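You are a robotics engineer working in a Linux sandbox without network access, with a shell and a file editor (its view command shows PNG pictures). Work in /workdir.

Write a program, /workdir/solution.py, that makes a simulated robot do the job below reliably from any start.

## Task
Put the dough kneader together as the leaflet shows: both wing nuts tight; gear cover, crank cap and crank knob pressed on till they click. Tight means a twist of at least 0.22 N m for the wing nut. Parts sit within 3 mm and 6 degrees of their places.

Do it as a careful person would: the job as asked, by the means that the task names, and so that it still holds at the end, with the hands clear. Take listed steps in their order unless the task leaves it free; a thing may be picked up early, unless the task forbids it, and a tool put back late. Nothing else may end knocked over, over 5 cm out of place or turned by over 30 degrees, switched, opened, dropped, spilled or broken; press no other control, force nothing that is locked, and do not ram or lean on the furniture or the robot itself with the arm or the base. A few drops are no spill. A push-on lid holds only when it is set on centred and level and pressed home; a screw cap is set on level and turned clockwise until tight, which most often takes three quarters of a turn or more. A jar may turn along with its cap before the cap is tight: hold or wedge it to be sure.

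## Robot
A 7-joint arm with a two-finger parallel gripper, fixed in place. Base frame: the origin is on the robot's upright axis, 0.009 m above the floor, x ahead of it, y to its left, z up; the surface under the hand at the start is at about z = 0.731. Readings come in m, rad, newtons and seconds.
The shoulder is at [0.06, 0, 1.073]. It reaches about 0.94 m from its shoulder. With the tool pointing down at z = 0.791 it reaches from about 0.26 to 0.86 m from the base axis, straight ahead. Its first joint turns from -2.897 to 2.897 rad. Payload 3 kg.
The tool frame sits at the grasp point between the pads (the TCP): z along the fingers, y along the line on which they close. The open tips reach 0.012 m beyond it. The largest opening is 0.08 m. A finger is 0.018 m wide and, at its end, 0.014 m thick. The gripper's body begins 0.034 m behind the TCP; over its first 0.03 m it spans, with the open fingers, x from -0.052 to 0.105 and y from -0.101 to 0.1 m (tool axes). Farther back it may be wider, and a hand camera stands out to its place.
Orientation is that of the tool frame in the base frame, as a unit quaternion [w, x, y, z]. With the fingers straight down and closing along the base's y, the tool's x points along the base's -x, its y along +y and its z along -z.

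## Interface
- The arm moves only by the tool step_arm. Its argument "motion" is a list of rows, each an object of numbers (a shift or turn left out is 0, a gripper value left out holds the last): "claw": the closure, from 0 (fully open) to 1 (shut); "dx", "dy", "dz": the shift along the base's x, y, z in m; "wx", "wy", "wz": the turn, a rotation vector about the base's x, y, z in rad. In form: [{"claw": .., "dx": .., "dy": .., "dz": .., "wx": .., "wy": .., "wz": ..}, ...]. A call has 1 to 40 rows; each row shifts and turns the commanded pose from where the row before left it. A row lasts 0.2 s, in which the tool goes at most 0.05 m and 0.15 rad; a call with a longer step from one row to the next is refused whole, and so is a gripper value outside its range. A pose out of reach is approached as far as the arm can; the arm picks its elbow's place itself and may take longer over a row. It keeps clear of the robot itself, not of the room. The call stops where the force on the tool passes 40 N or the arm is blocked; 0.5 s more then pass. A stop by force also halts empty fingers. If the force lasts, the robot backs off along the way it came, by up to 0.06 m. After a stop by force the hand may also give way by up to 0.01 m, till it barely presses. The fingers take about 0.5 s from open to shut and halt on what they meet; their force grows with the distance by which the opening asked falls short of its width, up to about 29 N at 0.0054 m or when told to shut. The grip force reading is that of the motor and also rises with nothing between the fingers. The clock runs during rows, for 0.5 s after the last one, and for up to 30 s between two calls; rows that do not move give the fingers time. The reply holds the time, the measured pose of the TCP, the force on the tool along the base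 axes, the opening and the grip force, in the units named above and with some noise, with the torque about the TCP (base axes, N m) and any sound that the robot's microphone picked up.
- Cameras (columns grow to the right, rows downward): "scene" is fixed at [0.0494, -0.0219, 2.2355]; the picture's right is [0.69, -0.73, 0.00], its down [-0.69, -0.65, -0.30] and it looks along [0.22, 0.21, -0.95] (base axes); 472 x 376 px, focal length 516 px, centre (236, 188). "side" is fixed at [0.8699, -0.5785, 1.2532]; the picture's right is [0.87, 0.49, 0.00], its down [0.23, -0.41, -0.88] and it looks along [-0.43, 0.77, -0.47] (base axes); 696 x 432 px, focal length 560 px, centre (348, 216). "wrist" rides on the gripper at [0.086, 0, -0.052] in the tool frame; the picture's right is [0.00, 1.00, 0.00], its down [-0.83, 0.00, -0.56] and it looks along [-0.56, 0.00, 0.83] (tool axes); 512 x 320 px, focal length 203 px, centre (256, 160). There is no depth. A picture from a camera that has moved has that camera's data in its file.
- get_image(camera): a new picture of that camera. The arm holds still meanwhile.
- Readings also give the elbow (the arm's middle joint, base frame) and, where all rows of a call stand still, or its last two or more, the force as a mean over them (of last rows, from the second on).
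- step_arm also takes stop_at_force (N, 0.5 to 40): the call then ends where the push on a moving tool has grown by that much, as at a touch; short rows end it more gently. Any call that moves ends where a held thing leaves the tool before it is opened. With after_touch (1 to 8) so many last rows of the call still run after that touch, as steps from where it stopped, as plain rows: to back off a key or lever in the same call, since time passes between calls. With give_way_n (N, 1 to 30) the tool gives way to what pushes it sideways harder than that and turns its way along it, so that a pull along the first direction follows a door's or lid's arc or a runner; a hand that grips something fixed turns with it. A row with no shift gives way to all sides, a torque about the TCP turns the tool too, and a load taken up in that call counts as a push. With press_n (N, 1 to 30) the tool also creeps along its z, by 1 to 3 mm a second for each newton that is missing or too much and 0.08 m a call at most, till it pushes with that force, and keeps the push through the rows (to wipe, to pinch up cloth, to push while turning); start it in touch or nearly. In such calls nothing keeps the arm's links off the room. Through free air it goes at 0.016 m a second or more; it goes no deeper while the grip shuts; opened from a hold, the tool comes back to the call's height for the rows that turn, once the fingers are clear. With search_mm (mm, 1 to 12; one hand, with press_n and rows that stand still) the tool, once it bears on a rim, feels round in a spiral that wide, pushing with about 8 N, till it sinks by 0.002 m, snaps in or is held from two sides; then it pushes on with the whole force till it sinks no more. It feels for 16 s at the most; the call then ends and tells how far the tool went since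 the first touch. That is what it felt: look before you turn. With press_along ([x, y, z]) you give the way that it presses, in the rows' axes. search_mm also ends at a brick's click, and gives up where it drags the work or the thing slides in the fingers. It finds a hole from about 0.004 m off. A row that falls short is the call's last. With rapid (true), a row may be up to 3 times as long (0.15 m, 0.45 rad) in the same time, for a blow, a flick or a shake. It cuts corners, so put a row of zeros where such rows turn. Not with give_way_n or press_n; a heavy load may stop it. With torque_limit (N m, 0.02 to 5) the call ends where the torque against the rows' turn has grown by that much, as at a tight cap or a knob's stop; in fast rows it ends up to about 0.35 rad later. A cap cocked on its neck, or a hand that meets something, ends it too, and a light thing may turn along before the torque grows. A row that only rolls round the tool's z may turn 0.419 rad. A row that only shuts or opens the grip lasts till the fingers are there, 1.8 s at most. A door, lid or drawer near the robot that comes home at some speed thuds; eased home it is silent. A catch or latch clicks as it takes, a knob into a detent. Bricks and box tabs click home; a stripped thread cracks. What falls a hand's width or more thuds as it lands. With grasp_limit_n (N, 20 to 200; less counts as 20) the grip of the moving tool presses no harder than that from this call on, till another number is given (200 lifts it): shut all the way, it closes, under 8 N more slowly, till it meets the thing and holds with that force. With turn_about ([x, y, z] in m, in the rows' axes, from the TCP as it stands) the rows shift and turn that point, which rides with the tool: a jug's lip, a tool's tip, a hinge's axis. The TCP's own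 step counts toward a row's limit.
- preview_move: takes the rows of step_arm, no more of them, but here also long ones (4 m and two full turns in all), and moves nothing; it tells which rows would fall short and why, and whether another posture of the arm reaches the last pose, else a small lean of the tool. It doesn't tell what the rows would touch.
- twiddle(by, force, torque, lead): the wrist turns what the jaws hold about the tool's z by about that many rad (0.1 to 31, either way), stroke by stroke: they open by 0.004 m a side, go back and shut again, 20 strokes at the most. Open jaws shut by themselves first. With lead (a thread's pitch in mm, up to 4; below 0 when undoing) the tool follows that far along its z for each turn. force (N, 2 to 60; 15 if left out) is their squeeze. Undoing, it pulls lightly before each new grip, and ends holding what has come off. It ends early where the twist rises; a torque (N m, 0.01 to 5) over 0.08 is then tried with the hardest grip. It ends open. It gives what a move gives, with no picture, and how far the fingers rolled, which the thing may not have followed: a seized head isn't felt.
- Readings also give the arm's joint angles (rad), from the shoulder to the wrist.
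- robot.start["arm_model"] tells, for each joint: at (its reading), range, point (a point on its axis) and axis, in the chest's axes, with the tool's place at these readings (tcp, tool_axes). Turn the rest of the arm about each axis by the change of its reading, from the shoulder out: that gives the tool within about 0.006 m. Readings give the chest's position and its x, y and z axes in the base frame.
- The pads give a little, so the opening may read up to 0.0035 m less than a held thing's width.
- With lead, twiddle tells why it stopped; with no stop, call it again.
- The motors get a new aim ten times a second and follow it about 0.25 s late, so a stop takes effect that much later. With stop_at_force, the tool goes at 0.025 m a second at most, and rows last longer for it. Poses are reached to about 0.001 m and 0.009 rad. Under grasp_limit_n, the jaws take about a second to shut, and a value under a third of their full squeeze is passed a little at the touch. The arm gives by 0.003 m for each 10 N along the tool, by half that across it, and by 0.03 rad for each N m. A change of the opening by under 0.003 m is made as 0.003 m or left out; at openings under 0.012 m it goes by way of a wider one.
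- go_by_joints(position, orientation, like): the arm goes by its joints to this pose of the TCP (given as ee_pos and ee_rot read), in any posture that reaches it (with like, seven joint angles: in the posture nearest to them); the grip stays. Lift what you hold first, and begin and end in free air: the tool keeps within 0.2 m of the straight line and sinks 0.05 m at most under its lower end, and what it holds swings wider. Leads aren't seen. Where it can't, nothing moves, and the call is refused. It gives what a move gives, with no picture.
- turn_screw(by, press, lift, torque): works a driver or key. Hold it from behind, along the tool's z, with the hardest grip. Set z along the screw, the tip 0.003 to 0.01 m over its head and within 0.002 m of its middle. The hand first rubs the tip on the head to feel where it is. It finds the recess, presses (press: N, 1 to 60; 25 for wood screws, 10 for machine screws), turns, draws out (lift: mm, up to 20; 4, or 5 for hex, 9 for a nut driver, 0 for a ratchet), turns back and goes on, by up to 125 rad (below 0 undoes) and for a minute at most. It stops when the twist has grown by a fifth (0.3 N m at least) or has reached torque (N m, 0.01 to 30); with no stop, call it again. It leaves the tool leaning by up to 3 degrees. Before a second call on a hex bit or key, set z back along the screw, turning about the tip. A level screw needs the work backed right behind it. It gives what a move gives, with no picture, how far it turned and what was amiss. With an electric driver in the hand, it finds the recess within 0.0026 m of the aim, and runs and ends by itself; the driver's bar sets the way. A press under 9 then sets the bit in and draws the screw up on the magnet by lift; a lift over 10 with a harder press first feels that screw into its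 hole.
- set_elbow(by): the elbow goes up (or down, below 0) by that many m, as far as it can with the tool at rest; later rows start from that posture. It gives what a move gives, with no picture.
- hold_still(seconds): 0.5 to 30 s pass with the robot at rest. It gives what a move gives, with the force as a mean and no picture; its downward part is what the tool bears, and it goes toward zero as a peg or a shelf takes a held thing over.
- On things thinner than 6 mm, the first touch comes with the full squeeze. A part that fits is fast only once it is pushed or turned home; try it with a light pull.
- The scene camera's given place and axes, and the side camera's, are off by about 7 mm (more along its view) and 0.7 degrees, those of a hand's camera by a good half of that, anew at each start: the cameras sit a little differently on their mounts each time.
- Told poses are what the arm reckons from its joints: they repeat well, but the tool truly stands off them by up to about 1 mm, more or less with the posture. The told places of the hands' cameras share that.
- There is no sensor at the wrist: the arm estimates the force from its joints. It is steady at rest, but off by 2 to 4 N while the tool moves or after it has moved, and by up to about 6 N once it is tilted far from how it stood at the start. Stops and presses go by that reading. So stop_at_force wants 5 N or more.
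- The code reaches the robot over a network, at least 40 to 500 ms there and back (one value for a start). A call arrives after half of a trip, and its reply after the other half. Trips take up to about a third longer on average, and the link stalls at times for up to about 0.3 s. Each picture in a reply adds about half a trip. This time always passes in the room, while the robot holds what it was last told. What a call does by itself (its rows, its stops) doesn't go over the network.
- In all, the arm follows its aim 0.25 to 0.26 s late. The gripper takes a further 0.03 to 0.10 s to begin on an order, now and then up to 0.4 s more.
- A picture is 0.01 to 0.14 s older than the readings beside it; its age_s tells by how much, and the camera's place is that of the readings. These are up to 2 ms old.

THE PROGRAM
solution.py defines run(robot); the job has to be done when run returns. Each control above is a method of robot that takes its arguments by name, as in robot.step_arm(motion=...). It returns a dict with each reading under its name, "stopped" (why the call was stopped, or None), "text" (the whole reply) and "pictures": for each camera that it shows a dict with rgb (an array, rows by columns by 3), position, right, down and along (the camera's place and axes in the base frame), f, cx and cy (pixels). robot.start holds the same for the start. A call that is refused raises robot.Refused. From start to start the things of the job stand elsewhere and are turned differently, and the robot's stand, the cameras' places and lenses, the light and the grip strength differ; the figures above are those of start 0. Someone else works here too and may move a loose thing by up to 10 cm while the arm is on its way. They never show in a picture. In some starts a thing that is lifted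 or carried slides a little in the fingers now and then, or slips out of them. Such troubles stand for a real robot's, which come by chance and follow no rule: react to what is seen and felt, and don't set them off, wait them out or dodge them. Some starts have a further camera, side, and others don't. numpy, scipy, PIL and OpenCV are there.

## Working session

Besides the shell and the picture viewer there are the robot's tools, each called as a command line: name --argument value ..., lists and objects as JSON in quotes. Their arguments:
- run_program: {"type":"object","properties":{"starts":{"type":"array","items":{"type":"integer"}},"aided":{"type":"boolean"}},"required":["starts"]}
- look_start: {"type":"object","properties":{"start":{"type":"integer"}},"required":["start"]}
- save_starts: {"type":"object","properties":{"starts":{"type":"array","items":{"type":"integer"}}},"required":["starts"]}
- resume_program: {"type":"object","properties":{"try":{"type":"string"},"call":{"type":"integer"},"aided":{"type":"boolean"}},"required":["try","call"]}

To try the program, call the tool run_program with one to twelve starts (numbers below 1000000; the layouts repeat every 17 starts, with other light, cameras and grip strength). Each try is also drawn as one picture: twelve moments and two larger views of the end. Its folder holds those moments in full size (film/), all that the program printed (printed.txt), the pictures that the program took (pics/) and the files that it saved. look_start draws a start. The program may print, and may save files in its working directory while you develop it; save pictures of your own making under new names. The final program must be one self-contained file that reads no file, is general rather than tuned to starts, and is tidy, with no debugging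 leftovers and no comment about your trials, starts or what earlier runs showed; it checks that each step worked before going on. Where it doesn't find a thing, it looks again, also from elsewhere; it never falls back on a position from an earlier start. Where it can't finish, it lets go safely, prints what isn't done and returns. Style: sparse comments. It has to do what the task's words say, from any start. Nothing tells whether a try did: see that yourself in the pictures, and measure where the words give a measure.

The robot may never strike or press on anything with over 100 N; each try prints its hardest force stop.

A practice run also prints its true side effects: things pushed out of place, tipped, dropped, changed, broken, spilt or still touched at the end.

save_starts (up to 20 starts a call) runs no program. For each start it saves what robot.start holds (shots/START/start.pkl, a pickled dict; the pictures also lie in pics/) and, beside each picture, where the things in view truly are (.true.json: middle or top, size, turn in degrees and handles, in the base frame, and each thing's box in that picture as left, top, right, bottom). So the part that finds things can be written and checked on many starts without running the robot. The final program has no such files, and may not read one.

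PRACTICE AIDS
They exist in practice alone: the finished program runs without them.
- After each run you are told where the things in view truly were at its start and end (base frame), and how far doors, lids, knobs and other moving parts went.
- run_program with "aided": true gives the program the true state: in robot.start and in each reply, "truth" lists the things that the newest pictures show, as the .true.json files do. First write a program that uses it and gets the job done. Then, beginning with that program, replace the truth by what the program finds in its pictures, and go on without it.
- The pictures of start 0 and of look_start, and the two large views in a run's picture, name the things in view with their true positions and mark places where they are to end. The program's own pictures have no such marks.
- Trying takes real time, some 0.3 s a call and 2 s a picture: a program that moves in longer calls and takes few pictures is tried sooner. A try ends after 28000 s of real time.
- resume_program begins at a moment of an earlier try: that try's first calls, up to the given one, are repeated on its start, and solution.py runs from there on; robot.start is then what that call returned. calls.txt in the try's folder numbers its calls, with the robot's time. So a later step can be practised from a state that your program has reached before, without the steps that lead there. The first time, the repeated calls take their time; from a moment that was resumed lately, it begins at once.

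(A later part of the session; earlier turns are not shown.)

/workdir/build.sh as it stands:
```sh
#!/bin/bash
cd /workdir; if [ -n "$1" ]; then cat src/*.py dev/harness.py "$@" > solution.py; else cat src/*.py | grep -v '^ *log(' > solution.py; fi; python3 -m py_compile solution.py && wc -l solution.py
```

View /workdir/tmp/end043.png

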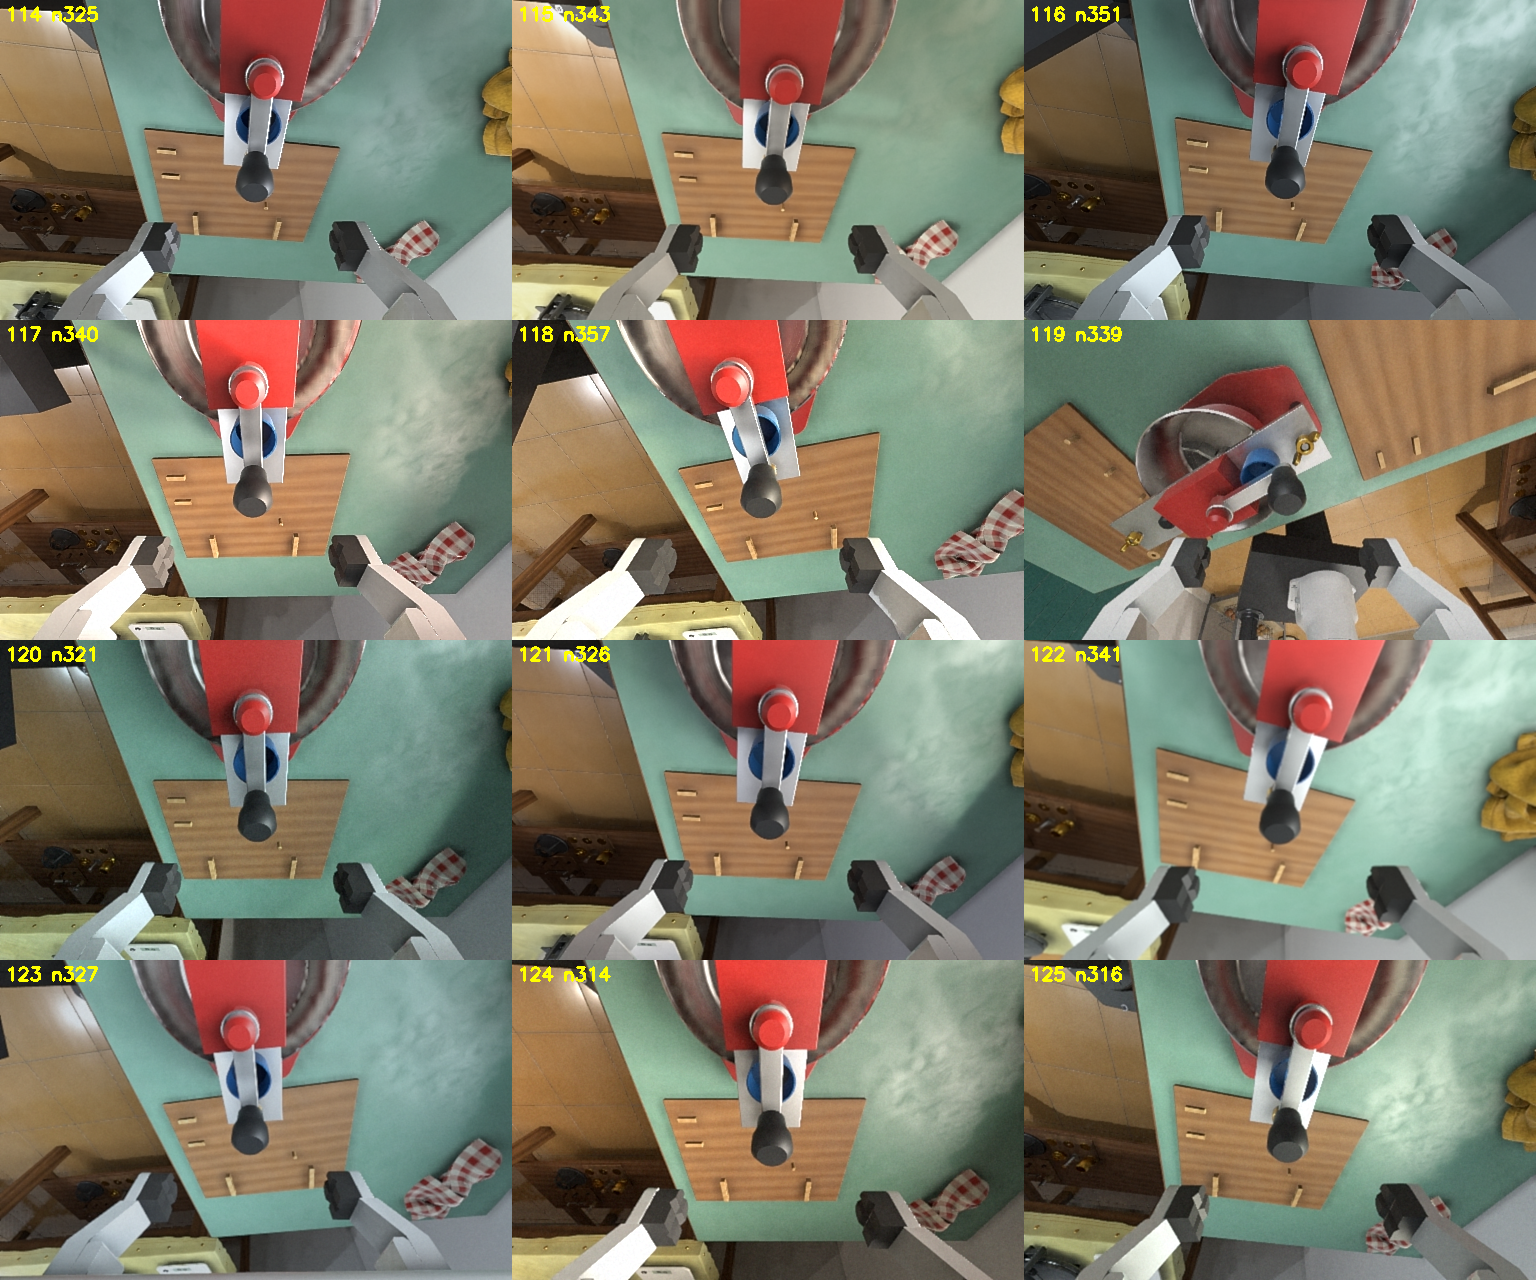

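```bash
cd /workdir && ./build.sh tmp/full.py && cat dev/harness.py tmp/full.py dev/stops.py
```

```text
2143 solution.py


# ======== development harness
import pickle as _pk, time as _tm, re as _re, os as _os, resource as _rs
np.set_printoptions(precision=2,suppress=True,linewidth=200)
_LOG=open('log.txt','w')
def log(*a): print(*a,file=_LOG,flush=True)
def show(T): return f"{T[:3,3]*1000} yaw {np.degrees(yaw_of(T)):.1f} tilt {np.degrees(tilt_of(T)[:2]).round(1)}"
def extra(a): return ' | '.join(l for l in a.text.split('\n') if l.split(':')[0] not in ('t','ee_pos','ee_rot','ft_force','mean force','ft_torque','grip_width','grasp_force','joint angles','elbow','chest position','chest axes','stops so far') and not l.startswith('joints allow'))
class Spy:
    def __init__(s,robot,n=0): s._r=robot;s.start=robot.start;s.Refused=robot.Refused;s.n=n;s.p=0;s.f=open('texts.txt','w')
    def __getattr__(s,name):
        fn=getattr(s._r,name)
        def call(**kw):
            o=fn(**kw);s.n+=1;s.p+=name=='get_image'
            print('#',s.n,name,{k:(len(v) if k=='motion' else v) for k,v in kw.items()},'\n',o.get('text'),file=s.f,flush=True)
            for l in o.get('text','').split('\n'):
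                if 'sound' in l or 'heard' in l: log('   SOUND',s.n,l)
            return o
        return call
def save_state(b,tag):
    n=b.arm.robot.n
    d={k:v for k,v in vars(b).items() if k in ('table','stations','props')}
    _pk.dump(dict(**(dict(ground=vars(b.ground)) if tag=='survey' else {}),n=n,d=d,seat=b.arm.seat,aim=b.arm.aim,things=[{k:v for k,v in vars(t).items() if k!='kind'} for t in b.things]),open(f'state_{tag}.pkl','wb'))
    log('== state',tag,'call',n,'pic',b.arm.robot.p,'t',b.arm.reply['t'],'cpu %.0f'%_tm.process_time(),'MB',_rs.getrusage(0).ru_maxrss//1024,_tm.strftime('%H:%M:%S'))
def load_state(robot,run,tag,first=None):
    d=_pk.load(open(f'/workdir/runs/{run}/state_{tag}.pkl','rb'));b=Job(Spy(robot,d['n']));b.arm.seat[:]=d['seat'];b.arm.aim=d['aim']
    b.ground=Ground(np.eye(4));vars(b.ground).update(_pk.load(open(f'/workdir/runs/{first or run}/state_survey.pkl','rb'))['ground']);vars(b).update(d['d'])
    for t,v in zip(b.things,d['things']): vars(t).update(v)
    return b
def steps(b,first=0,last=99):
    for k in range(first,min(last+1,len(STEPS))):
        log('STEP',k,STEPS[k].name);b.mount(*STEPS[k:k+2]);save_state(b,k)
_run=run
def run(robot):
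    try: _run(Spy(robot))
    except Exception:
        import traceback;log('FAILED',traceback.format_exc())
import sys,re,glob
for d in sys.argv[1:]:
    st=[(int(m[1]),m[0]) for m in re.findall(r'== state (\S+) call (\d+)',open(d+'/log.txt').read())]
    for y in open(d+'/texts.txt').read()[2:].split('\n# '):
        l=[x for x in y.split('\n') if re.search('passed its limit|leant on|blocked|crack|pop',x) and not x.startswith('stops so far')]
        if l:
            n=int(y.split()[0]);print(d[5:],y.split('\n')[0][:70],'after state',[t for c,t in st if c<n][-1:],' | '.join(l)[:90])
```

run_program --starts '[116,117,118]'

```text
start 116: the program ran to its end; ended at 1701 s after 697 calls; force stops 0; side effects: none; picture: runs/044_start116/film.png
truly, at the start (base frame, m): kneader base middle [0.242, 0.408, 0.803], turned -30.0 degrees; kneader bowl middle [-0.009, 0.661, 0.785], turned -32.0 degrees; drive shaft middle [0.07, 0.524, 0.804], turned -32.0 degrees; dough blade middle [-0.183, 0.519, 0.764], turned -140.0 degrees; pillar sleeve middle [0.139, 0.634, 0.792], turned -32.0 degrees; pillar sleeve middle [0.104, 0.579, 0.792], turned -32.0 degrees; kneader bridge middle [0.578, 0.214, 0.766], turned 58.0 degrees; post washer middle [0.352, 0.201, 0.748], turned -32.0 degrees; post washer middle [0.399, 0.172, 0.748], turned -32.0 degrees; brass bush middle [0.513, 0.243, 0.747], turned -32.0 degrees; large gear middle [0.662, 0.187, 0.74], turned 59.0 degrees; steel pinion middle [0.458, 0.158, 0.768], turned -122.0 degrees; kneader crank middle [0.469, 0.341, 0.753], turned -32.0 degrees; breaker rod middle [-0.043, 0.465, 0.78], turned -32.0 degrees; water dripper middle [0.102, 0.306, 0.753], turned -74.0 degrees; wing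 nut middle [0.228, 0.265, 0.74], turned 139.0 degrees
truly, at the end (base frame, m): kneader base middle [0.242, 0.408, 0.803], turned -30.0 degrees; kneader bowl middle [0.243, 0.407, 0.797], turned -79.0 degrees; drive shaft middle [0.242, 0.407, 0.826], turned -31.0 degrees; dough blade middle [0.232, 0.407, 0.79], turned -150.0 degrees; pillar sleeve middle [0.346, 0.348, 0.804], turned -17.0 degrees; pillar sleeve middle [0.138, 0.467, 0.804], turned -18.0 degrees; kneader bridge middle [0.243, 0.408, 0.871], turned -30.0 degrees; post washer middle [0.138, 0.468, 0.865], turned 59.0 degrees; post washer middle [0.396, 0.572, 0.732], turned 55.0 degrees; brass bush middle [0.513, 0.243, 0.747], turned -32.0 degrees; large gear middle [0.662, 0.187, 0.74], turned 59.0 degrees; steel pinion middle [0.458, 0.158, 0.768], turned -122.0 degrees; kneader crank middle [0.469, 0.341, 0.753], turned -32.0 degrees; breaker rod middle [-0.043, 0.464, 0.78], turned -32.0 degrees; water dripper middle [0.102, 0.306, 0.753], turned -74.0 degrees; wing nut middle [0.657, 0.062, 0.74], turned 90.0 degrees
Stopped: the washer could not be fitted.
Not fitted: washer, nut, nut, bush, gear, pinion, cover, dripper, rod, crank, knob, cap

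start 117: the program ran to its end; ended at 2017 s after 1031 calls; force stops 0; side effects: none; picture: runs/044_start117/film.png
truly, at the start (base frame, m): kneader base middle [0.486, -0.056, 0.811], turned -93.0 degrees; kneader bowl middle [0.582, 0.389, 0.792], turned 120.0 degrees; drive shaft middle [0.482, 0.149, 0.813], turned -93.0 degrees; dough blade middle [0.391, 0.31, 0.773], turned -93.0 degrees; pillar sleeve middle [0.612, 0.142, 0.801], turned -93.0 degrees; pillar sleeve middle [0.547, 0.146, 0.801], turned -93.0 degrees; kneader bridge middle [0.454, -0.445, 0.775], turned -3.0 degrees; post washer middle [0.334, -0.253, 0.757], turned -93.0 degrees; post washer middle [0.331, -0.308, 0.757], turned -93.0 degrees; brass bush middle [0.448, -0.375, 0.756], turned -93.0 degrees; large gear middle [0.697, -0.375, 0.749], turned 111.0 degrees; steel pinion middle [0.512, -0.252, 0.777], turned 83.0 degrees; kneader crank middle [0.345, 0.0, 0.754], turned 26.0 degrees; breaker rod middle [0.376, 0.22, 0.789], turned -93.0 degrees; water dripper middle [0.315, 0.116, 0.762], turned 106.0 degrees; wing nut middle [0.319, -0.073, 0.749], turned 158.0 degrees
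truly, at the end (base frame, m): kneader base middle [0.486, -0.056, 0.811], turned -93.0 degrees; kneader bowl middle [0.487, -0.056, 0.805], turned 174.0 degrees; drive shaft middle [0.486, -0.056, 0.835], turned -153.0 degrees; dough blade middle [0.481, -0.064, 0.799], turned -94.0 degrees; pillar sleeve middle [0.493, 0.063, 0.813], turned -84.0 degrees; pillar sleeve middle [0.479, -0.176, 0.813], turned -70.0 degrees; kneader bridge middle [0.486, -0.056, 0.88], turned -93.0 degrees; post washer middle [0.493, 0.064, 0.874], turned -11.0 degrees; post washer middle [0.48, -0.176, 0.874], turned -24.0 degrees; brass bush middle [0.487, -0.056, 0.873], turned -83.0 degrees; large gear middle [0.487, -0.056, 0.89], turned 87.0 degrees; steel pinion middle [0.484, -0.09, 0.902], turned 88.0 degrees; kneader crank middle [0.482, -0.121, 0.921], turned -92.0 degrees; breaker rod middle [0.49, -0.001, 0.849], turned -94.0 degrees; water dripper middle [0.483, -0.132, 0.879], turned -41.0 degrees; wing nut middle [0.479, -0.176, 0.884], turned -85.0 degrees
The kneader is put together.

start 118: the program ran to its end; ended at 1775 s after 966 calls; force stops 0; side effects: none; picture: runs/044_start118/film.png
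truly, at the start (base frame, m): kneader base middle [0.359, -0.315, 0.82], turned -120.0 degrees; kneader bowl middle [0.598, 0.007, 0.802], turned 45.0 degrees; drive shaft middle [0.466, -0.135, 0.822], turned -121.0 degrees; dough blade middle [0.45, 0.138, 0.78], turned 110.0 degrees; pillar sleeve middle [0.577, -0.202, 0.809], turned -121.0 degrees; pillar sleeve middle [0.521, -0.168, 0.809], turned -121.0 degrees; kneader bridge middle [0.163, -0.647, 0.783], turned -31.0 degrees; brass bush middle [0.19, -0.582, 0.765], turned -121.0 degrees; large gear middle [0.415, -0.687, 0.758], turned 59.0 degrees; steel pinion middle [0.106, -0.76, 0.777], turned 164.0 degrees; kneader crank middle [0.288, -0.536, 0.77], turned -121.0 degrees; breaker rod middle [0.405, -0.022, 0.797], turned -121.0 degrees; water dripper middle [0.194, -0.233, 0.771], turned -146.0 degrees; wing nut middle [0.227, -0.298, 0.758], turned -139.0 degrees; wing nut middle [0.156, -0.33, 0.758], turned -117.0 degrees; gear cover middle [0.355, -0.57, 0.772], turned -121.0 degrees
truly, at the end (base frame, m): kneader base middle [0.359, -0.315, 0.82], turned -120.0 degrees; kneader bowl middle [0.358, -0.316, 0.814], turned -85.0 degrees; drive shaft middle [0.358, -0.316, 0.844], turned -179.0 degrees; dough blade middle [0.368, -0.32, 0.808], turned 0.0 degrees; pillar sleeve middle [0.3, -0.419, 0.821], turned 154.0 degrees; pillar sleeve middle [0.418, -0.21, 0.821], turned -102.0 degrees; kneader bridge middle [0.359, -0.315, 0.888], turned -120.0 degrees; brass bush middle [0.359, -0.315, 0.882], turned -50.0 degrees; large gear middle [0.359, -0.316, 0.899], turned 61.0 degrees; steel pinion middle [0.343, -0.344, 0.911], turned -120.0 degrees; kneader crank middle [0.327, -0.372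, 0.93], turned -120.0 degrees; breaker rod middle [0.387, -0.267, 0.857], turned -103.0 degrees; water dripper middle [0.322, -0.381, 0.888], turned 118.0 degrees; wing nut middle [0.418, -0.21, 0.893], turned -108.0 degrees; wing nut middle [0.3, -0.419, 0.893], turned 67.0 degrees; gear cover middle [0.354, -0.324, 0.898], turned -120.0 degrees
The kneader is put together.
```

```bash
cd /workdir && ./build.sh && sed -n '/STEP 7/,$p' runs/044_start116/log.txt | cut -c1-230; grep TROUBLE runs/044_start11[678]/log.txt | cut -c1-150
```

```text
2068 solution.py
STEP 7 washer None
  review base [-0.08 -0.05  0.07] yaw 0.1 tilt [0. 0.] 0.77
  review bridge [  0.05   0.08 124.92] yaw 0.2 tilt [ 0. -0.]
  closeup washer [-0.    0.49  1.17] yaw -5.0 tilt [ 0. -0.] 1.17
  grasp washer 9.2 [-0.11 -0.   -6.99] yaw -63.1 tilt [0. 8.] cost 6.7 roll 0.34 lean 8 w 16 True
  in place washer [-0.23 -0.52 -0.  ] yaw 0.0 tilt [ 0. -0.] 1.16
  closed 10.0 0.0138 [-3.6  1.7  2.8] [-0.15  0.63 -0.58] yaw 0.0 tilt [ 0.  -0.1]
   track [ 0.03 -0.11  1.66] yaw 0.0 tilt [-0.   0.3] [0.69 0.93 0.69 0.23 0.93 0.93] 0.0138
   track [ 0.03 -0.09  1.63] yaw 0.0 tilt [-0.   1.1] [0.82 0.83 0.82 0.43 0.81 0.82] 0.0138
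  in place bridge [ 0.02 -0.27 -0.21] yaw 0.1 tilt [0. 0.] 1.12
   track [ 0.02 -0.07  1.66] yaw -0.0 tilt [0.  0.8] [0.57 0.67 0.68 0.28 0.55 0.5 ] 0.0138
  settled [-0.03  0.18 12.31] yaw 0.0 tilt [ 0.1 -0.4] [0. 0. 0.]
  lower 0 [-0.28  0.08  9.41] yaw -0.1 tilt [-0.   0.2] [-2.7 -0.8  1.9] stopped in row 4: the force on the tool 
  rub [-0.37  0.05  9.21] yaw 0.2 tilt [-0.3  0.1] [-2.3  0.1  6.5] 
  lower 1 [-0.48 -0.93  9.71] yaw 0.2 tilt [-0.2  0.1] [-0.2 -0.1  1.8] stopped in row 4: the force on the tool 
   track [ 0.02 -0.17  1.62] yaw 0.0 tilt [-0.   1.2] [0.76 0.75 0.76 0.44 0.76 0.72] 0.0138
  lower 2 [-0.09  0.02  9.47] yaw 0.2 tilt [-0.1  0.2] [-1.2 -0.2  1.4] stopped in row 4: the force on the tool 
  rub [0.12 0.01 9.47] yaw -0.1 tilt [-0.2  0.1] [-2.8  0.3  4.8] 
  lower 3 [-0.79  0.02 10.67] yaw 0.0 tilt [-0.2  0.2] [-0.8  0.4  0.5] stopped in row 3: the force on the tool 
   track [ 0.02 -0.18  1.7 ] yaw 0.0 tilt [-0.1  0.7] [0.53 0.66 0.66 0.34 0.54 0.49] 0.0138
  lower 4 [-0.17 -1.2   9.65] yaw 0.0 tilt [-0.2  0.2] [-1.1  1.9  2.2] stopped in row 5: the force on the tool 
  rub [-0.57 -0.91  9.55] yaw 0.3 tilt [-0.4  0.1] [-1.3  0.2  7.1] 
  lower 5 [0.14 0.09 9.65] yaw 0.3 tilt [-0.4  0.1] [-2.4 -0.4  0.2] stopped in row 4: the force on the tool 
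   track [ 0.02 -0.15  1.83] yaw -0.0 tilt [-0.1  1.2] [0.74 0.75 0.75 0.45 0.75 0.57] 0.0138
  lower 6 [-0.63 -0.41  9.68] yaw -0.2 tilt [-0.2  0.4] [-2.7  0.   1.4] stopped in row 4: the force on the tool 
  rub [-0.6  -0.31  9.68] yaw 0.3 tilt [-0.3  0. ] [-3.1 -0.3  3.1] 
  lower 7 [ 0.4  -0.32  9.58] yaw 0.3 tilt [-0.3 -0.1] [-3.5 -0.7  1.1] stopped in row 5: the force on the tool 
   track [ 0.02 -0.14  1.85] yaw -0.0 tilt [-0.1  0.9] [0.5  0.79 0.79 0.28 0.79 0.79] 0.0138
  lower 8 [-0.34  0.31 10.69] yaw 0.3 tilt [-0.2  0.3] [-1.2  1.8  0. ] stopped in row 3: the force on the tool 
  rub [-0.42  0.09  9.69] yaw 0.0 tilt [-0.3  0.1] [-6.2 -1.   5.1] 
TROUBLE the washer does not go in 
  review base [-0.4   0.35  0.09] yaw -0.1 tilt [0. 0.] 0.76
  review bridge [  0.13   0.12 124.92] yaw 0.3 tilt [ 0. -0.]
   track [ 0.03 -0.17  1.89] yaw 0.0 tilt [-0.1  1.5] [0.7  0.81 0.81 0.46 0.81 0.81] 0.0138
  in place bridge [ 0.62 -0.52 -0.17] yaw 0.1 tilt [0. 0.] 1.14
   track [ 0.02 -0.18  1.88] yaw 0.0 tilt [-0.2  1. ] [0.54 0.74 0.74 0.44 0.74 0.52] 0.0138
  settled [ 0.17  0.05 13.24] yaw 0.3 tilt [-0.1  0.1] [0. 0. 0.]
  lower 0 [ 0.29 -0.06  9.54] yaw -0.3 tilt [-0.1  0. ] [-3.   0.3  1.5] stopped in row 5: the force on the tool 
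  rub [0.19 0.43 9.64] yaw -0.0 tilt [-0.2 -0.1] [-1.6  1.5  6.2] 
  lower 1 [-0.22 -0.06 10.34] yaw -0.0 tilt [-0.1 -0. ] [-4.4 -0.3  6.3] stopped in row 4: the force on the tool 
   track [ 0.03 -0.16  1.9 ] yaw 0.0 tilt [-0.1  1.3] [0.58 0.7  0.71 0.4  0.6  0.7 ] 0.0138
  lower 2 [ 0.65 -0.17  9.65] yaw 0.0 tilt [-0.3  0.1] [-1.3 -0.2  0.6] stopped in row 6: the force on the tool 
  rub [0.46 0.04 9.66] yaw 0.2 tilt [-0.2 -0. ] [-2.1  1.7  4.2] 
  lower 3 [-0.34  0.44 10.76] yaw 0.2 tilt [-0.2 -0. ] [-1.6  0.3 -0.5] stopped in row 4: the force on the tool 
   track [ 0.03 -0.1   1.94] yaw 0.0 tilt [-0.1  1.4] [0.59 0.7  0.71 0.3  0.6  0.71] 0.0138
  lower 4 [-0.41 -0.05  9.7 ] yaw 0.2 tilt [-0.4  0.1] [-0.1  0.9  2.3] stopped in row 4: the force on the tool 
  rub [-0.5  -0.55  9.7 ] yaw -0.0 tilt [-0.3 -0. ] [-0.7  0.1  4.2] 
  lower 5 [ 0.1   0.45 10.4 ] yaw -0.0 tilt [-0.3 -0. ] [-2.3  0.7 -0.7] stopped in row 3: the force on the tool 
   track [ 0.04 -0.08  2.01] yaw 0.0 tilt [-0.1  2. ] [0.55 0.66 0.66 0.41 0.57 0.66] 0.0138
  lower 6 [-0.85  0.25 10.76] yaw -0.0 tilt [-0.2  0.3] [-6.6 -2.5  9.6] stopped in row 4: the force on the tool 
  rub [-0.23  0.05  9.86] yaw -0.0 tilt [-0.1 -0. ] [-1.6 -1.2  5.2] 
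  lower 7 [ 0.47 -0.65  9.76] yaw -0.0 tilt [-0.1 -0. ] [-2.3  1.8  2.5] stopped in row 4: the force on the tool 
   track [ 0.04 -0.08  2.1 ] yaw -0.0 tilt [-0.2  2.2] [0.55 0.76 0.77 0.33 0.77 0.77] 0.0138
  lower 8 [-0.32  1.22 11.16] yaw -0.0 tilt [-0.3 -0. ] [-1.9  2.1  0.9] stopped in row 4: the force on the tool 
  rub [-0.22  0.64  9.86] yaw 0.2 tilt [-0.1 -0.1] [-6.2 -3.2  6.1] 
TROUBLE the washer does not go in 
  review base [ 0.24 -0.14  0.18] yaw -0.1 tilt [0. 0.] 0.76
  review bridge [  0.22   0.21 124.92] yaw 0.3 tilt [ 0. -0.]
   track [ 0.1  -0.16  2.18] yaw -0.0 tilt [-0.3  3.2] [0.73 0.72 0.83 0.46 0.73 0.83] 0.0138
  in place bridge [-0.16 -0.49 -0.21] yaw 0.2 tilt [0. 0.] 1.15
   track [ 0.04 -0.06  2.15] yaw 0.0 tilt [-0.2  2.8] [0.52 0.71 0.71 0.3  0.54 0.73] 0.0138
  settled [ 0.08  0.03 11.92] yaw 0.0 tilt [-0.2 -0. ] [0. 0. 0.]
  lower 0 [-0.31  0.23  9.92] yaw 0.0 tilt [-0.3 -0.1] [-1.1  2.1  1.4] stopped in row 4: the force on the tool 
  rub [-0.61  0.25  9.92] yaw 0.1 tilt [ 0.1 -0.1] [-1.8  1.7  5.1] 
  lower 1 [-0.71 -0.05  9.92] yaw 0.1 tilt [ 0.1 -0.1] [-1.1 -0.5  1.8] stopped in row 5: the force on the tool 
   track [ 0.07 -0.23  2.18] yaw -0.0 tilt [-0.3  3.3] [0.56 0.57 0.72 0.31 0.57 0.72] 0.0138
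  lower 2 [ 0.12  1.07 11.25] yaw 0.2 tilt [-0.   0.2] [-1.5  1.   0.4] stopped in row 4: the force on the tool 
  rub [ 0.24  0.08 10.05] yaw 0.1 tilt [ 0.  -0.1] [-2.1  2.3  4.4] 
  lower 3 [-0.86  0.38 10.65] yaw 0.1 tilt [ 0.  -0.1] [-1.6 -0.1  0.6] stopped in row 3: the force on the tool 
   track [ 0.14 -0.18  2.29] yaw -0.0 tilt [-0.4  4.6] [0.6  0.6  0.73 0.29 0.62 0.73] 0.0138
  lower 4 [ 0.3  -0.63 10.16] yaw 0.2 tilt [-0.2 -0.1] [-1.3  1.5  2.8] stopped in row 4: the force on the tool 
  rub [ 0.02 -0.53 10.16] yaw -0.2 tilt [-0.2 -0.3] [-1.1  0.4  5.3] 
  lower 5 [ 0.01  0.68 11.16] yaw -0.2 tilt [-0.  -0.2] [-2.   1.5 -0.4] stopped in row 4: the force on the tool 
   track [ 0.15 -0.28  2.32] yaw -0.0 tilt [-0.5  4.9] [0.56 0.55 0.7  0.19 0.55 0.7 ] 0.0138
  lower 6 [-1.   -0.59 10.39] yaw -0.1 tilt [-0.3 -0.2] [-1.6  1.   1.2] stopped in row 4: the force on the tool 
  rub [-0.81  0.33 10.39] yaw -0.0 tilt [-0. -0.] [-1.5 -2.   3.9] 
  lower 7 [ 0.39  0.03 10.29] yaw -0.0 tilt [-0. -0.] [-2.   0.7  1.7] stopped in row 5: the force on the tool 
   track [ 0.2  -0.31  2.64] yaw -0.0 tilt [-0.7  5.7] [0.6  0.61 0.71 0.37 0.55 0.71] 0.0138
  lower 8 [-0.82  2.04 11.21] yaw 0.0 tilt [-0.3  0.3] [-2.6  1.7  1.5] stopped in row 4: the force on the tool 
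  rub [-0.81  1.55 10.91] yaw 0.0 tilt [-0.2  0.1] [-1.3  0.4  6.5] 
TROUBLE the washer does not go in 
  review base [-0.32  0.22 -0.13] yaw 0.0 tilt [0. 0.] 0.74
  review bridge [  0.18   0.12 124.92] yaw 0.4 tilt [ 0. -0.]
   track [ 0.31 -0.32  2.91] yaw -0.0 tilt [-0.9  7.6] [0.59 0.59 0.75 0.58 0.55 0.53] 0.0138
  in place bridge [ 0.28 -0.79 -0.18] yaw 0.1 tilt [0. 0.] 1.13
   track [ 0.32 -0.37  2.86] yaw -0.0 tilt [-1.1  7.8] [0.44 0.61 0.72 0.21 0.72 0.6 ] 0.0138
  settled [ 0.2  -0.03 12.65] yaw 0.1 tilt [0.1 0.1] [0. 0. 0.]
  lower 0 [ 0.1  -0.13 11.45] yaw 0.1 tilt [0.1 0.1] [-1.8  1.3  2.6] stopped in row 3: the force on the tool 
  rub [-0.08  0.36 11.16] yaw 0.2 tilt [-0.1 -0.3] [-2.5  1.   6.4] 
  lower 1 [-0.58 -0.35 11.46] yaw -0.1 tilt [-0.  -0.2] [-2.  -1.7  2.5] stopped in row 5: the force on the tool 
   track [ 0.33 -0.38  2.94] yaw -0.0 tilt [-1.3  7.8] [0.49 0.59 0.72 0.29 0.57 0.63] 0.0138
  lower 2 [ 0.14 -0.78 11.54] yaw -0.1 tilt [-0.1 -0.4] [-1.7  0.7  3.1] stopped in row 4: the force on the tool 
  rub [ 0.23  0.42 11.44] yaw 0.1 tilt [-0.2 -0.3] [-1.8 -0.1  4.4] 
  lower 3 [-0.47  0.12 11.54] yaw 0.1 tilt [-0.2 -0.2] [-1.7  1.5  4. ] stopped in row 5: the force on the tool 
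   track [ 0.34 -0.37  2.93] yaw -0.0 tilt [-1.5  8. ] [0.49 0.59 0.72 0.32 0.72 0.65] 0.0138
  lower 4 [-0.77 -0.96 11.63] yaw 0.2 tilt [ 0.  -0.3] [-0.7  0.3  2.5] stopped in row 5: the force on the tool 
  rub [-0.26 -1.27 11.43] yaw 0.3 tilt [-0.1 -0.4] [0.2 0.5 4.7] 
  lower 5 [ 0.44  0.74 11.53] yaw 0.4 tilt [ 0.  -0.3] [-2.4  0.2  2.7] stopped in row 4: the force on the tool 
   track [ 0.34 -0.31  2.91] yaw -0.1 tilt [-1.6  8. ] [0.46 0.61 0.77 0.34 0.76 0.65] 0.0138
  lower 6 [-1.8  -0.74 11.71] yaw 0.2 tilt [-0.2 -0.5] [-0.4  0.1  0.7] stopped in row 5: the force on the tool 
  rub [-1.5  -0.32 11.61] yaw 0.1 tilt [ 0.1 -0.4] [0.2 0.4 3.8] 
  lower 7 [ 0.29 -1.42 11.61] yaw 0.3 tilt [ 0.1 -0.3] [-1.1 -0.6  3.4] stopped in row 4: the force on the tool 
   track [ 0.35 -0.29  2.94] yaw -0.1 tilt [-1.8  8. ] [0.42 0.58 0.75 0.36 0.75 0.62] 0.0138
  lower 8 [-0.34  1.26 11.83] yaw 0.2 tilt [-0.1  0. ] [-2.2  1.7  3.5] stopped in row 5: the force on the tool 
  rub [-0.82  1.15 11.53] yaw 0.0 tilt [-0.3 -0.2] [-1.6 -0.2  4.7] 
TROUBLE the washer does not go in 
  review base [ 0.12 -0.23 -0.04] yaw 0.1 tilt [0. 0.] 0.75
  review bridge [  0.27   0.25 124.92] yaw 0.3 tilt [ 0. -0.]
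   track [ 0.36 -0.27  2.92] yaw -0.1 tilt [-1.9  8.2] [0.5  0.61 0.71 0.5  0.65 0.72] 0.0138
  in place bridge [ 0.3  -0.62 -0.17] yaw 0.2 tilt [0. 0.] 1.06
   track [ 0.36 -0.22  2.87] yaw -0.1 tilt [-2.   8.1] [0.45 0.62 0.76 0.29 0.76 0.64] 0.0138
  settled [ 0.11 -0.24 13.21] yaw 0.2 tilt [ 0.1 -0.1] [0. 0. 0.]
  lower 0 [-0.89 -0.24 11.81] yaw 0.2 tilt [-0.  -0.1] [-1.2  0.3  2.9] stopped in row 4: the force on the tool 
  rub [-0.1   0.77 11.71] yaw -0.1 tilt [0.3 0.1] [-2.4 -0.1  4. ] 
  lower 1 [-0.71  0.17 12.01] yaw -0.0 tilt [0.2 0.2] [-1.1  2.   5.2] stopped in row 4: the force on the tool 
   track [ 0.37 -0.19  2.88] yaw -0.1 tilt [-2.2  8.2] [0.48 0.57 0.72 0.37 0.61 0.61] 0.0138
  lower 2 [ 0.68  0.17 12.03] yaw -0.1 tilt [0. 0.] [-2.   0.8  2.2] stopped in row 5: the force on the tool 
  rub [ 0.17  0.87 11.52] yaw -0.2 tilt [0.  0.2] [-2.8  0.6  5.3] 
  lower 3 [-0.93  0.77 11.82] yaw -0.2 tilt [0.  0.2] [-2.1 -0.1  2.5] stopped in row 5: the force on the tool 
   track [ 0.37 -0.18  2.86] yaw -0.1 tilt [-2.3  8.1] [0.49 0.61 0.76 0.29 0.76 0.63] 0.0138
  lower 4 [ 0.27 -0.92 12.  ] yaw -0.2 tilt [0.  0.1] [-0.1 -0.3  4. ] stopped in row 5: the force on the tool 
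  rub [-0.22 -0.61 11.6 ] yaw -0.1 tilt [0.1 0. ] [-1.1  1.8  4.1] 
  lower 5 [ 0.88  0.78 12.1 ] yaw 0.0 tilt [0.1 0. ] [-1.2  1.4  2.9] stopped in row 4: the force on the tool 
   track [ 0.37 -0.13  2.85] yaw -0.1 tilt [-2.4  8.1] [0.5  0.63 0.76 0.43 0.75 0.64] 0.0138
  lower 6 [-1.26 -0.29 11.99] yaw -0.0 tilt [0. 0.] [-0.4  1.9  2.3] stopped in row 4: the force on the tool 
  rub [-1.65  0.11 11.69] yaw -0.0 tilt [-0.  -0.1] [-2.2 -0.1  4.3] 
  lower 7 [ 0.84 -0.9  11.89] yaw 0.0 tilt [0. 0.] [-0.4  0.5  2.6] stopped in row 4: the force on the tool 
   track [ 0.37 -0.11  2.87] yaw -0.1 tilt [-2.5  8. ] [0.44 0.63 0.77 0.26 0.77 0.65] 0.0138
  lower 8 [-0.96  1.21 12.02] yaw -0.0 tilt [ 0.  -0.1] [-4.   0.3  2.1] stopped in row 5: the force on the tool 
  rub [-0.67  0.91 11.82] yaw 0.1 tilt [0.1 0.1] [-1.   1.6  3.8] 
TROUBLE the washer does not go in 
  review base [ 0.05  0.08 -0.01] yaw -0.1 tilt [0. 0.] 0.76
  review bridge [  0.3    0.24 124.92] yaw 0.4 tilt [ 0. -0.]
   track [ 0.38 -0.11  2.89] yaw -0.1 tilt [-2.6  8. ] [0.47 0.6  0.73 0.45 0.63 0.74] 0.0138
  in place bridge [ 0.23 -0.55 -0.07] yaw 0.1 tilt [0. 0.] 1.11
   track [ 0.39 -0.09  2.84] yaw -0.1 tilt [-2.7  8.1] [0.53 0.6  0.74 0.34 0.64 0.62] 0.0138
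  settled [-0.17  0.03 12.9 ] yaw -0.1 tilt [0.2 0.1] [0. 0. 0.]
  lower 0 [-0.05  0.82 12.  ] yaw 0.3 tilt [-0.1 -0.2] [-2.8  0.6  1.9] stopped in row 4: the force on the tool 
  rub [-0.36  0.1  11.7 ] yaw 0.4 tilt [-0.3 -0. ] [ 0.7 -0.1  3.8] 
  lower 1 [-0.36 -0.3  11.9 ] yaw 0.2 tilt [-0.3 -0. ] [0.1 1.3 2.4] stopped in row 4: the force on the tool 
   track [ 0.39 -0.08  2.85] yaw -0.1 tilt [-2.8  8. ] [0.46 0.59 0.77 0.26 0.77 0.67] 0.0138
  lower 2 [ 0.55  0.01 12.01] yaw 0.2 tilt [-0.3 -0.2] [0.2 1.1 4. ] stopped in row 4: the force on the tool 
  rub [ 0.05  0.51 11.61] yaw 0.6 tilt [-0.3 -0.2] [ 0.6 -0.1  3.9] 
  lower 3 [-1.45 -0.09 12.01] yaw 0.5 tilt [-0.2 -0.1] [-0.8 -0.2  4.4] stopped in row 5: the force on the tool 
   track [ 0.39 -0.1   2.84] yaw -0.1 tilt [-2.9  8. ] [0.51 0.6  0.77 0.22 0.77 0.66] 0.0138
  lower 4 [-0.33 -0.2  12.  ] yaw 0.5 tilt [-0.3 -0.2] [-0.1 -0.7  2.5] stopped in row 5: the force on the tool 
  rub [-0.31 -1.   11.71] yaw 0.4 tilt [-0.2 -0.5] [1.  1.9 5.2] 
  lower 5 [-0.32  1.01 11.91] yaw 0.3 tilt [-0.2 -0.4] [-1.4  1.7  2.8] stopped in row 5: the force on the tool 
   track [ 0.39 -0.13  2.84] yaw -0.2 tilt [-3.   7.9] [0.47 0.61 0.77 0.31 0.77 0.65] 0.0138
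  lower 6 [-1.48 -0.2  12.1 ] yaw 0.3 tilt [-0.2 -0.5] [-2.2  1.   4.7] stopped in row 4: the force on the tool 
  rub [-1.49 -0.01 11.8 ] yaw 0.4 tilt [-0.4 -0.2] [0.  0.1 5.1] 
  lower 7 [ 0.41 -0.62 11.9 ] yaw 0.4 tilt [-0.4 -0.2] [-3.1  0.2  1.9] stopped in row 5: the force on the tool 
   track [ 0.4  -0.08  2.86] yaw -0.2 tilt [-3.1  8.1] [0.47 0.63 0.78 0.23 0.77 0.65] 0.0138
  lower 8 [-0.93  1.02 12.23] yaw 0.4 tilt [-0.1 -0.2] [-1.4  1.3  2.8] stopped in row 4: the force on the tool 
  rub [-1.23  1.61 11.63] yaw 0.4 tilt [-0.2 -0.3] [-2.4  0.7  5.3] 
TROUBLE the washer does not go in 
  review base [ 0.05  0.15 -0.03] yaw 0.0 tilt [0. 0.] 0.74
  review bridge [  0.27   0.12 124.92] yaw 0.4 tilt [ 0. -0.]
   track [ 0.41 -0.04  2.86] yaw -0.2 tilt [-3.2  8.1] [0.48 0.59 0.72 0.46 0.71 0.73] 0.0138
  in place bridge [ 0.49 -0.48 -0.07] yaw 0.1 tilt [0. 0.] 1.13
   track [0.42 0.   2.82] yaw -0.2 tilt [-3.2  8.2] [0.5  0.58 0.76 0.39 0.62 0.64] 0.0138
  settled [ 0.11  0.05 13.12] yaw 0.0 tilt [-0.2 -0.2] [0. 0. 0.]
  lower 0 [ 0.11  0.25 12.22] yaw 0.0 tilt [-0.2 -0.2] [-1.   3.1  2.5] stopped in row 4: the force on the tool 
  rub [-0.39 -0.03 11.92] yaw 0.2 tilt [ 0.2 -0.3] [-0.4  0.2  3.6] 
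  lower 1 [-0.3  -0.53 12.52] yaw 0.2 tilt [ 0.2 -0.1] [-2.1  1.4  1.1] stopped in row 4: the force on the tool 
   track [0.41 0.03 2.8 ] yaw -0.2 tilt [-3.3  8.1] [0.52 0.6  0.74 0.24 0.74 0.64] 0.0138
  lower 2 [ 0.6  -0.51 12.3 ] yaw 0.2 tilt [ 0.2 -0.2] [0.6 0.3 3.7] stopped in row 4: the force on the tool 
  rub [ 0.6  -0.21 11.6 ] yaw 0.4 tilt [ 0.2 -0.4] [-1.2 -0.4  3.8] 
  lower 3 [-1.3   0.29 12.1 ] yaw 0.4 tilt [ 0.2 -0.4] [-1.2  2.2  4.4] stopped in row 5: the force on the tool 
   track [0.41 0.03 2.81] yaw -0.2 tilt [-3.3  8. ] [0.54 0.61 0.76 0.51 0.66 0.64] 0.0138
  lower 4 [ 0.2  -1.01 12.32] yaw 0.4 tilt [ 0.3 -0.3] [-1.9  1.1  0.6] stopped in row 4: the force on the tool 
  rub [-0.31 -0.92 11.81] yaw 0.4 tilt [ 0.2 -0.2] [-1.8 -0.2  4.9] 
  lower 5 [ 0.59 -0.02 12.21] yaw 0.3 tilt [ 0.2 -0.2] [-1.7  3.2  3.7] stopped in row 4: the force on the tool 
   track [0.42 0.05 2.8 ] yaw -0.2 tilt [-3.4  8. ] [0.48 0.63 0.77 0.24 0.77 0.62] 0.0138
  lower 6 [-1.22 -0.5  12.4 ] yaw 0.2 tilt [ 0.1 -0.2] [-0.2  2.3  3.7] stopped in row 5: the force on the tool 
  rub [-1.02 -0.21 11.9 ] yaw 0.2 tilt [ 0.  -0.2] [-0.1  0.7  5.7] 
  lower 7 [ 0.58 -0.41 12.  ] yaw 0.1 tilt [ 0.  -0.2] [-1.2  1.6  2.8] stopped in row 5: the force on the tool 
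   track [0.41 0.07 2.8 ] yaw -0.2 tilt [-3.5  7.9] [0.52 0.61 0.77 0.29 0.78 0.64] 0.0138
  lower 8 [-0.43  1.3  12.31] yaw 0.1 tilt [ 0.1 -0.3] [-0.7  1.3  1.9] stopped in row 4: the force on the tool 
  rub [-0.44  1.09 11.81] yaw 0.5 tilt [-0.1 -0.2] [-1.2  1.5  4.9] 
TROUBLE the washer does not go in 
  review base [-0.03 -0.12  0.09] yaw 0.0 tilt [0. 0.] 0.75
  review bridge [  0.51   0.35 124.92] yaw 0.3 tilt [ 0. -0.]
   track [0.42 0.11 2.82] yaw -0.2 tilt [-3.5  7.9] [0.47 0.58 0.74 0.44 0.74 0.74] 0.0138
  in place bridge [ 0.23 -0.4  -0.2 ] yaw 0.1 tilt [0. 0.] 1.11
   track [0.43 0.1  2.8 ] yaw -0.2 tilt [-3.6  8. ] [0.48 0.58 0.75 0.24 0.75 0.65] 0.0138
  settled [ 0.07 -0.22 12.51] yaw -0.0 tilt [-0.1 -0. ] [0. 0. 0.]
  lower 0 [-0.23 -0.23 12.21] yaw -0.0 tilt [-0.2 -0.1] [-1.3  0.5  5.2] stopped in row 4: the force on the tool 
  rub [ 0.28  0.28 11.71] yaw 0.1 tilt [-0.1 -0.2] [-1.7  1.8  5.7] 
  lower 1 [-0.53 -0.12 12.21] yaw 0.2 tilt [-0.1 -0.1] [-2.3 -0.7  4.9] stopped in row 5: the force on the tool 
   track [0.42 0.08 2.79] yaw -0.2 tilt [-3.7  7.9] [0.5  0.62 0.79 0.18 0.79 0.67] 0.0138
  lower 2 [ 0.6  -0.62 12.  ] yaw 0.2 tilt [ 0.  -0.2] [-2.3  1.7  5. ] stopped in row 5: the force on the tool 
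  rub [ 0.7   0.27 11.9 ] yaw -0.0 tilt [-0.1 -0.1] [-0.2  1.6  4.8] 
  lower 3 [-0.8   0.57 12.1 ] yaw -0.0 tilt [-0.2 -0.2] [-2.4  1.6  2.8] stopped in row 5: the force on the tool 
   track [0.43 0.07 2.79] yaw -0.2 tilt [-3.7  7.9] [0.49 0.64 0.79 0.36 0.79 0.67] 0.0138
  lower 4 [-0.08 -0.73 12.  ] yaw -0.0 tilt [-0.1 -0.1] [-1.7  2.5  5.4] stopped in row 5: the force on the tool 
  rub [ 0.09 -0.83 11.6 ] yaw 0.4 tilt [-0.2  0.2] [-1.2  0.4  5.7] 
  lower 5 [ 0.3   0.47 12.2 ] yaw 0.3 tilt [-0.2  0. ] [-2.7  0.7  3.8] stopped in row 5: the force on the tool 
   track [0.43 0.09 2.79] yaw -0.2 tilt [-3.8  7.9] [0.47 0.61 0.76 0.28 0.63 0.66] 0.0138
  lower 6 [-0.81 -0.41 12.3 ] yaw 0.3 tilt [-0.1 -0. ] [-1.3 -0.7  2.6] stopped in row 5: the force on the tool 
  rub [-1.42  0.1  11.8 ] yaw 0.2 tilt [0.2 0.1] [-1.9  0.3  4.2] 
  lower 7 [ 0.28 -1.   12.3 ] yaw 0.2 tilt [0.2 0.1] [0.3 1.5 3.2] stopped in row 5: the force on the tool 
   track [0.44 0.12 2.79] yaw -0.2 tilt [-3.9  7.9] [0.6  0.61 0.77 0.22 0.77 0.64] 0.0138
  lower 8 [-0.23  1.61 12.61] yaw 0.2 tilt [0.1 0. ] [-0.1  1.6  3.4] stopped in row 5: the force on the tool 
  rub [-1.14  0.5  11.91] yaw 0.6 tilt [-0.   0.1] [1.1 1.8 3.3] 
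TROUBLE the washer does not go in 
FAILED
 the washer could not be fitted
  spot [ 52.3  219.86  10.47] yaw 85.9 tilt [ 2.4 -3.3] 1.9 hand lean 14

runs/044_start116/log.txt:TROUBLE the washer does not go in 
runs/044_start116/log.txt:TROUBLE the washer does not go in 
runs/044_start116/log.txt:TROUBLE the washer does not go in 
runs/044_start116/log.txt:TROUBLE the washer does not go in 
runs/044_start116/log.txt:TROUBLE the washer does not go in 
runs/044_start116/log.txt:TROUBLE the washer does not go in 
runs/044_start116/log.txt:TROUBLE the washer does not go in 
runs/044_start116/log.txt:TROUBLE the washer does not go in 
```

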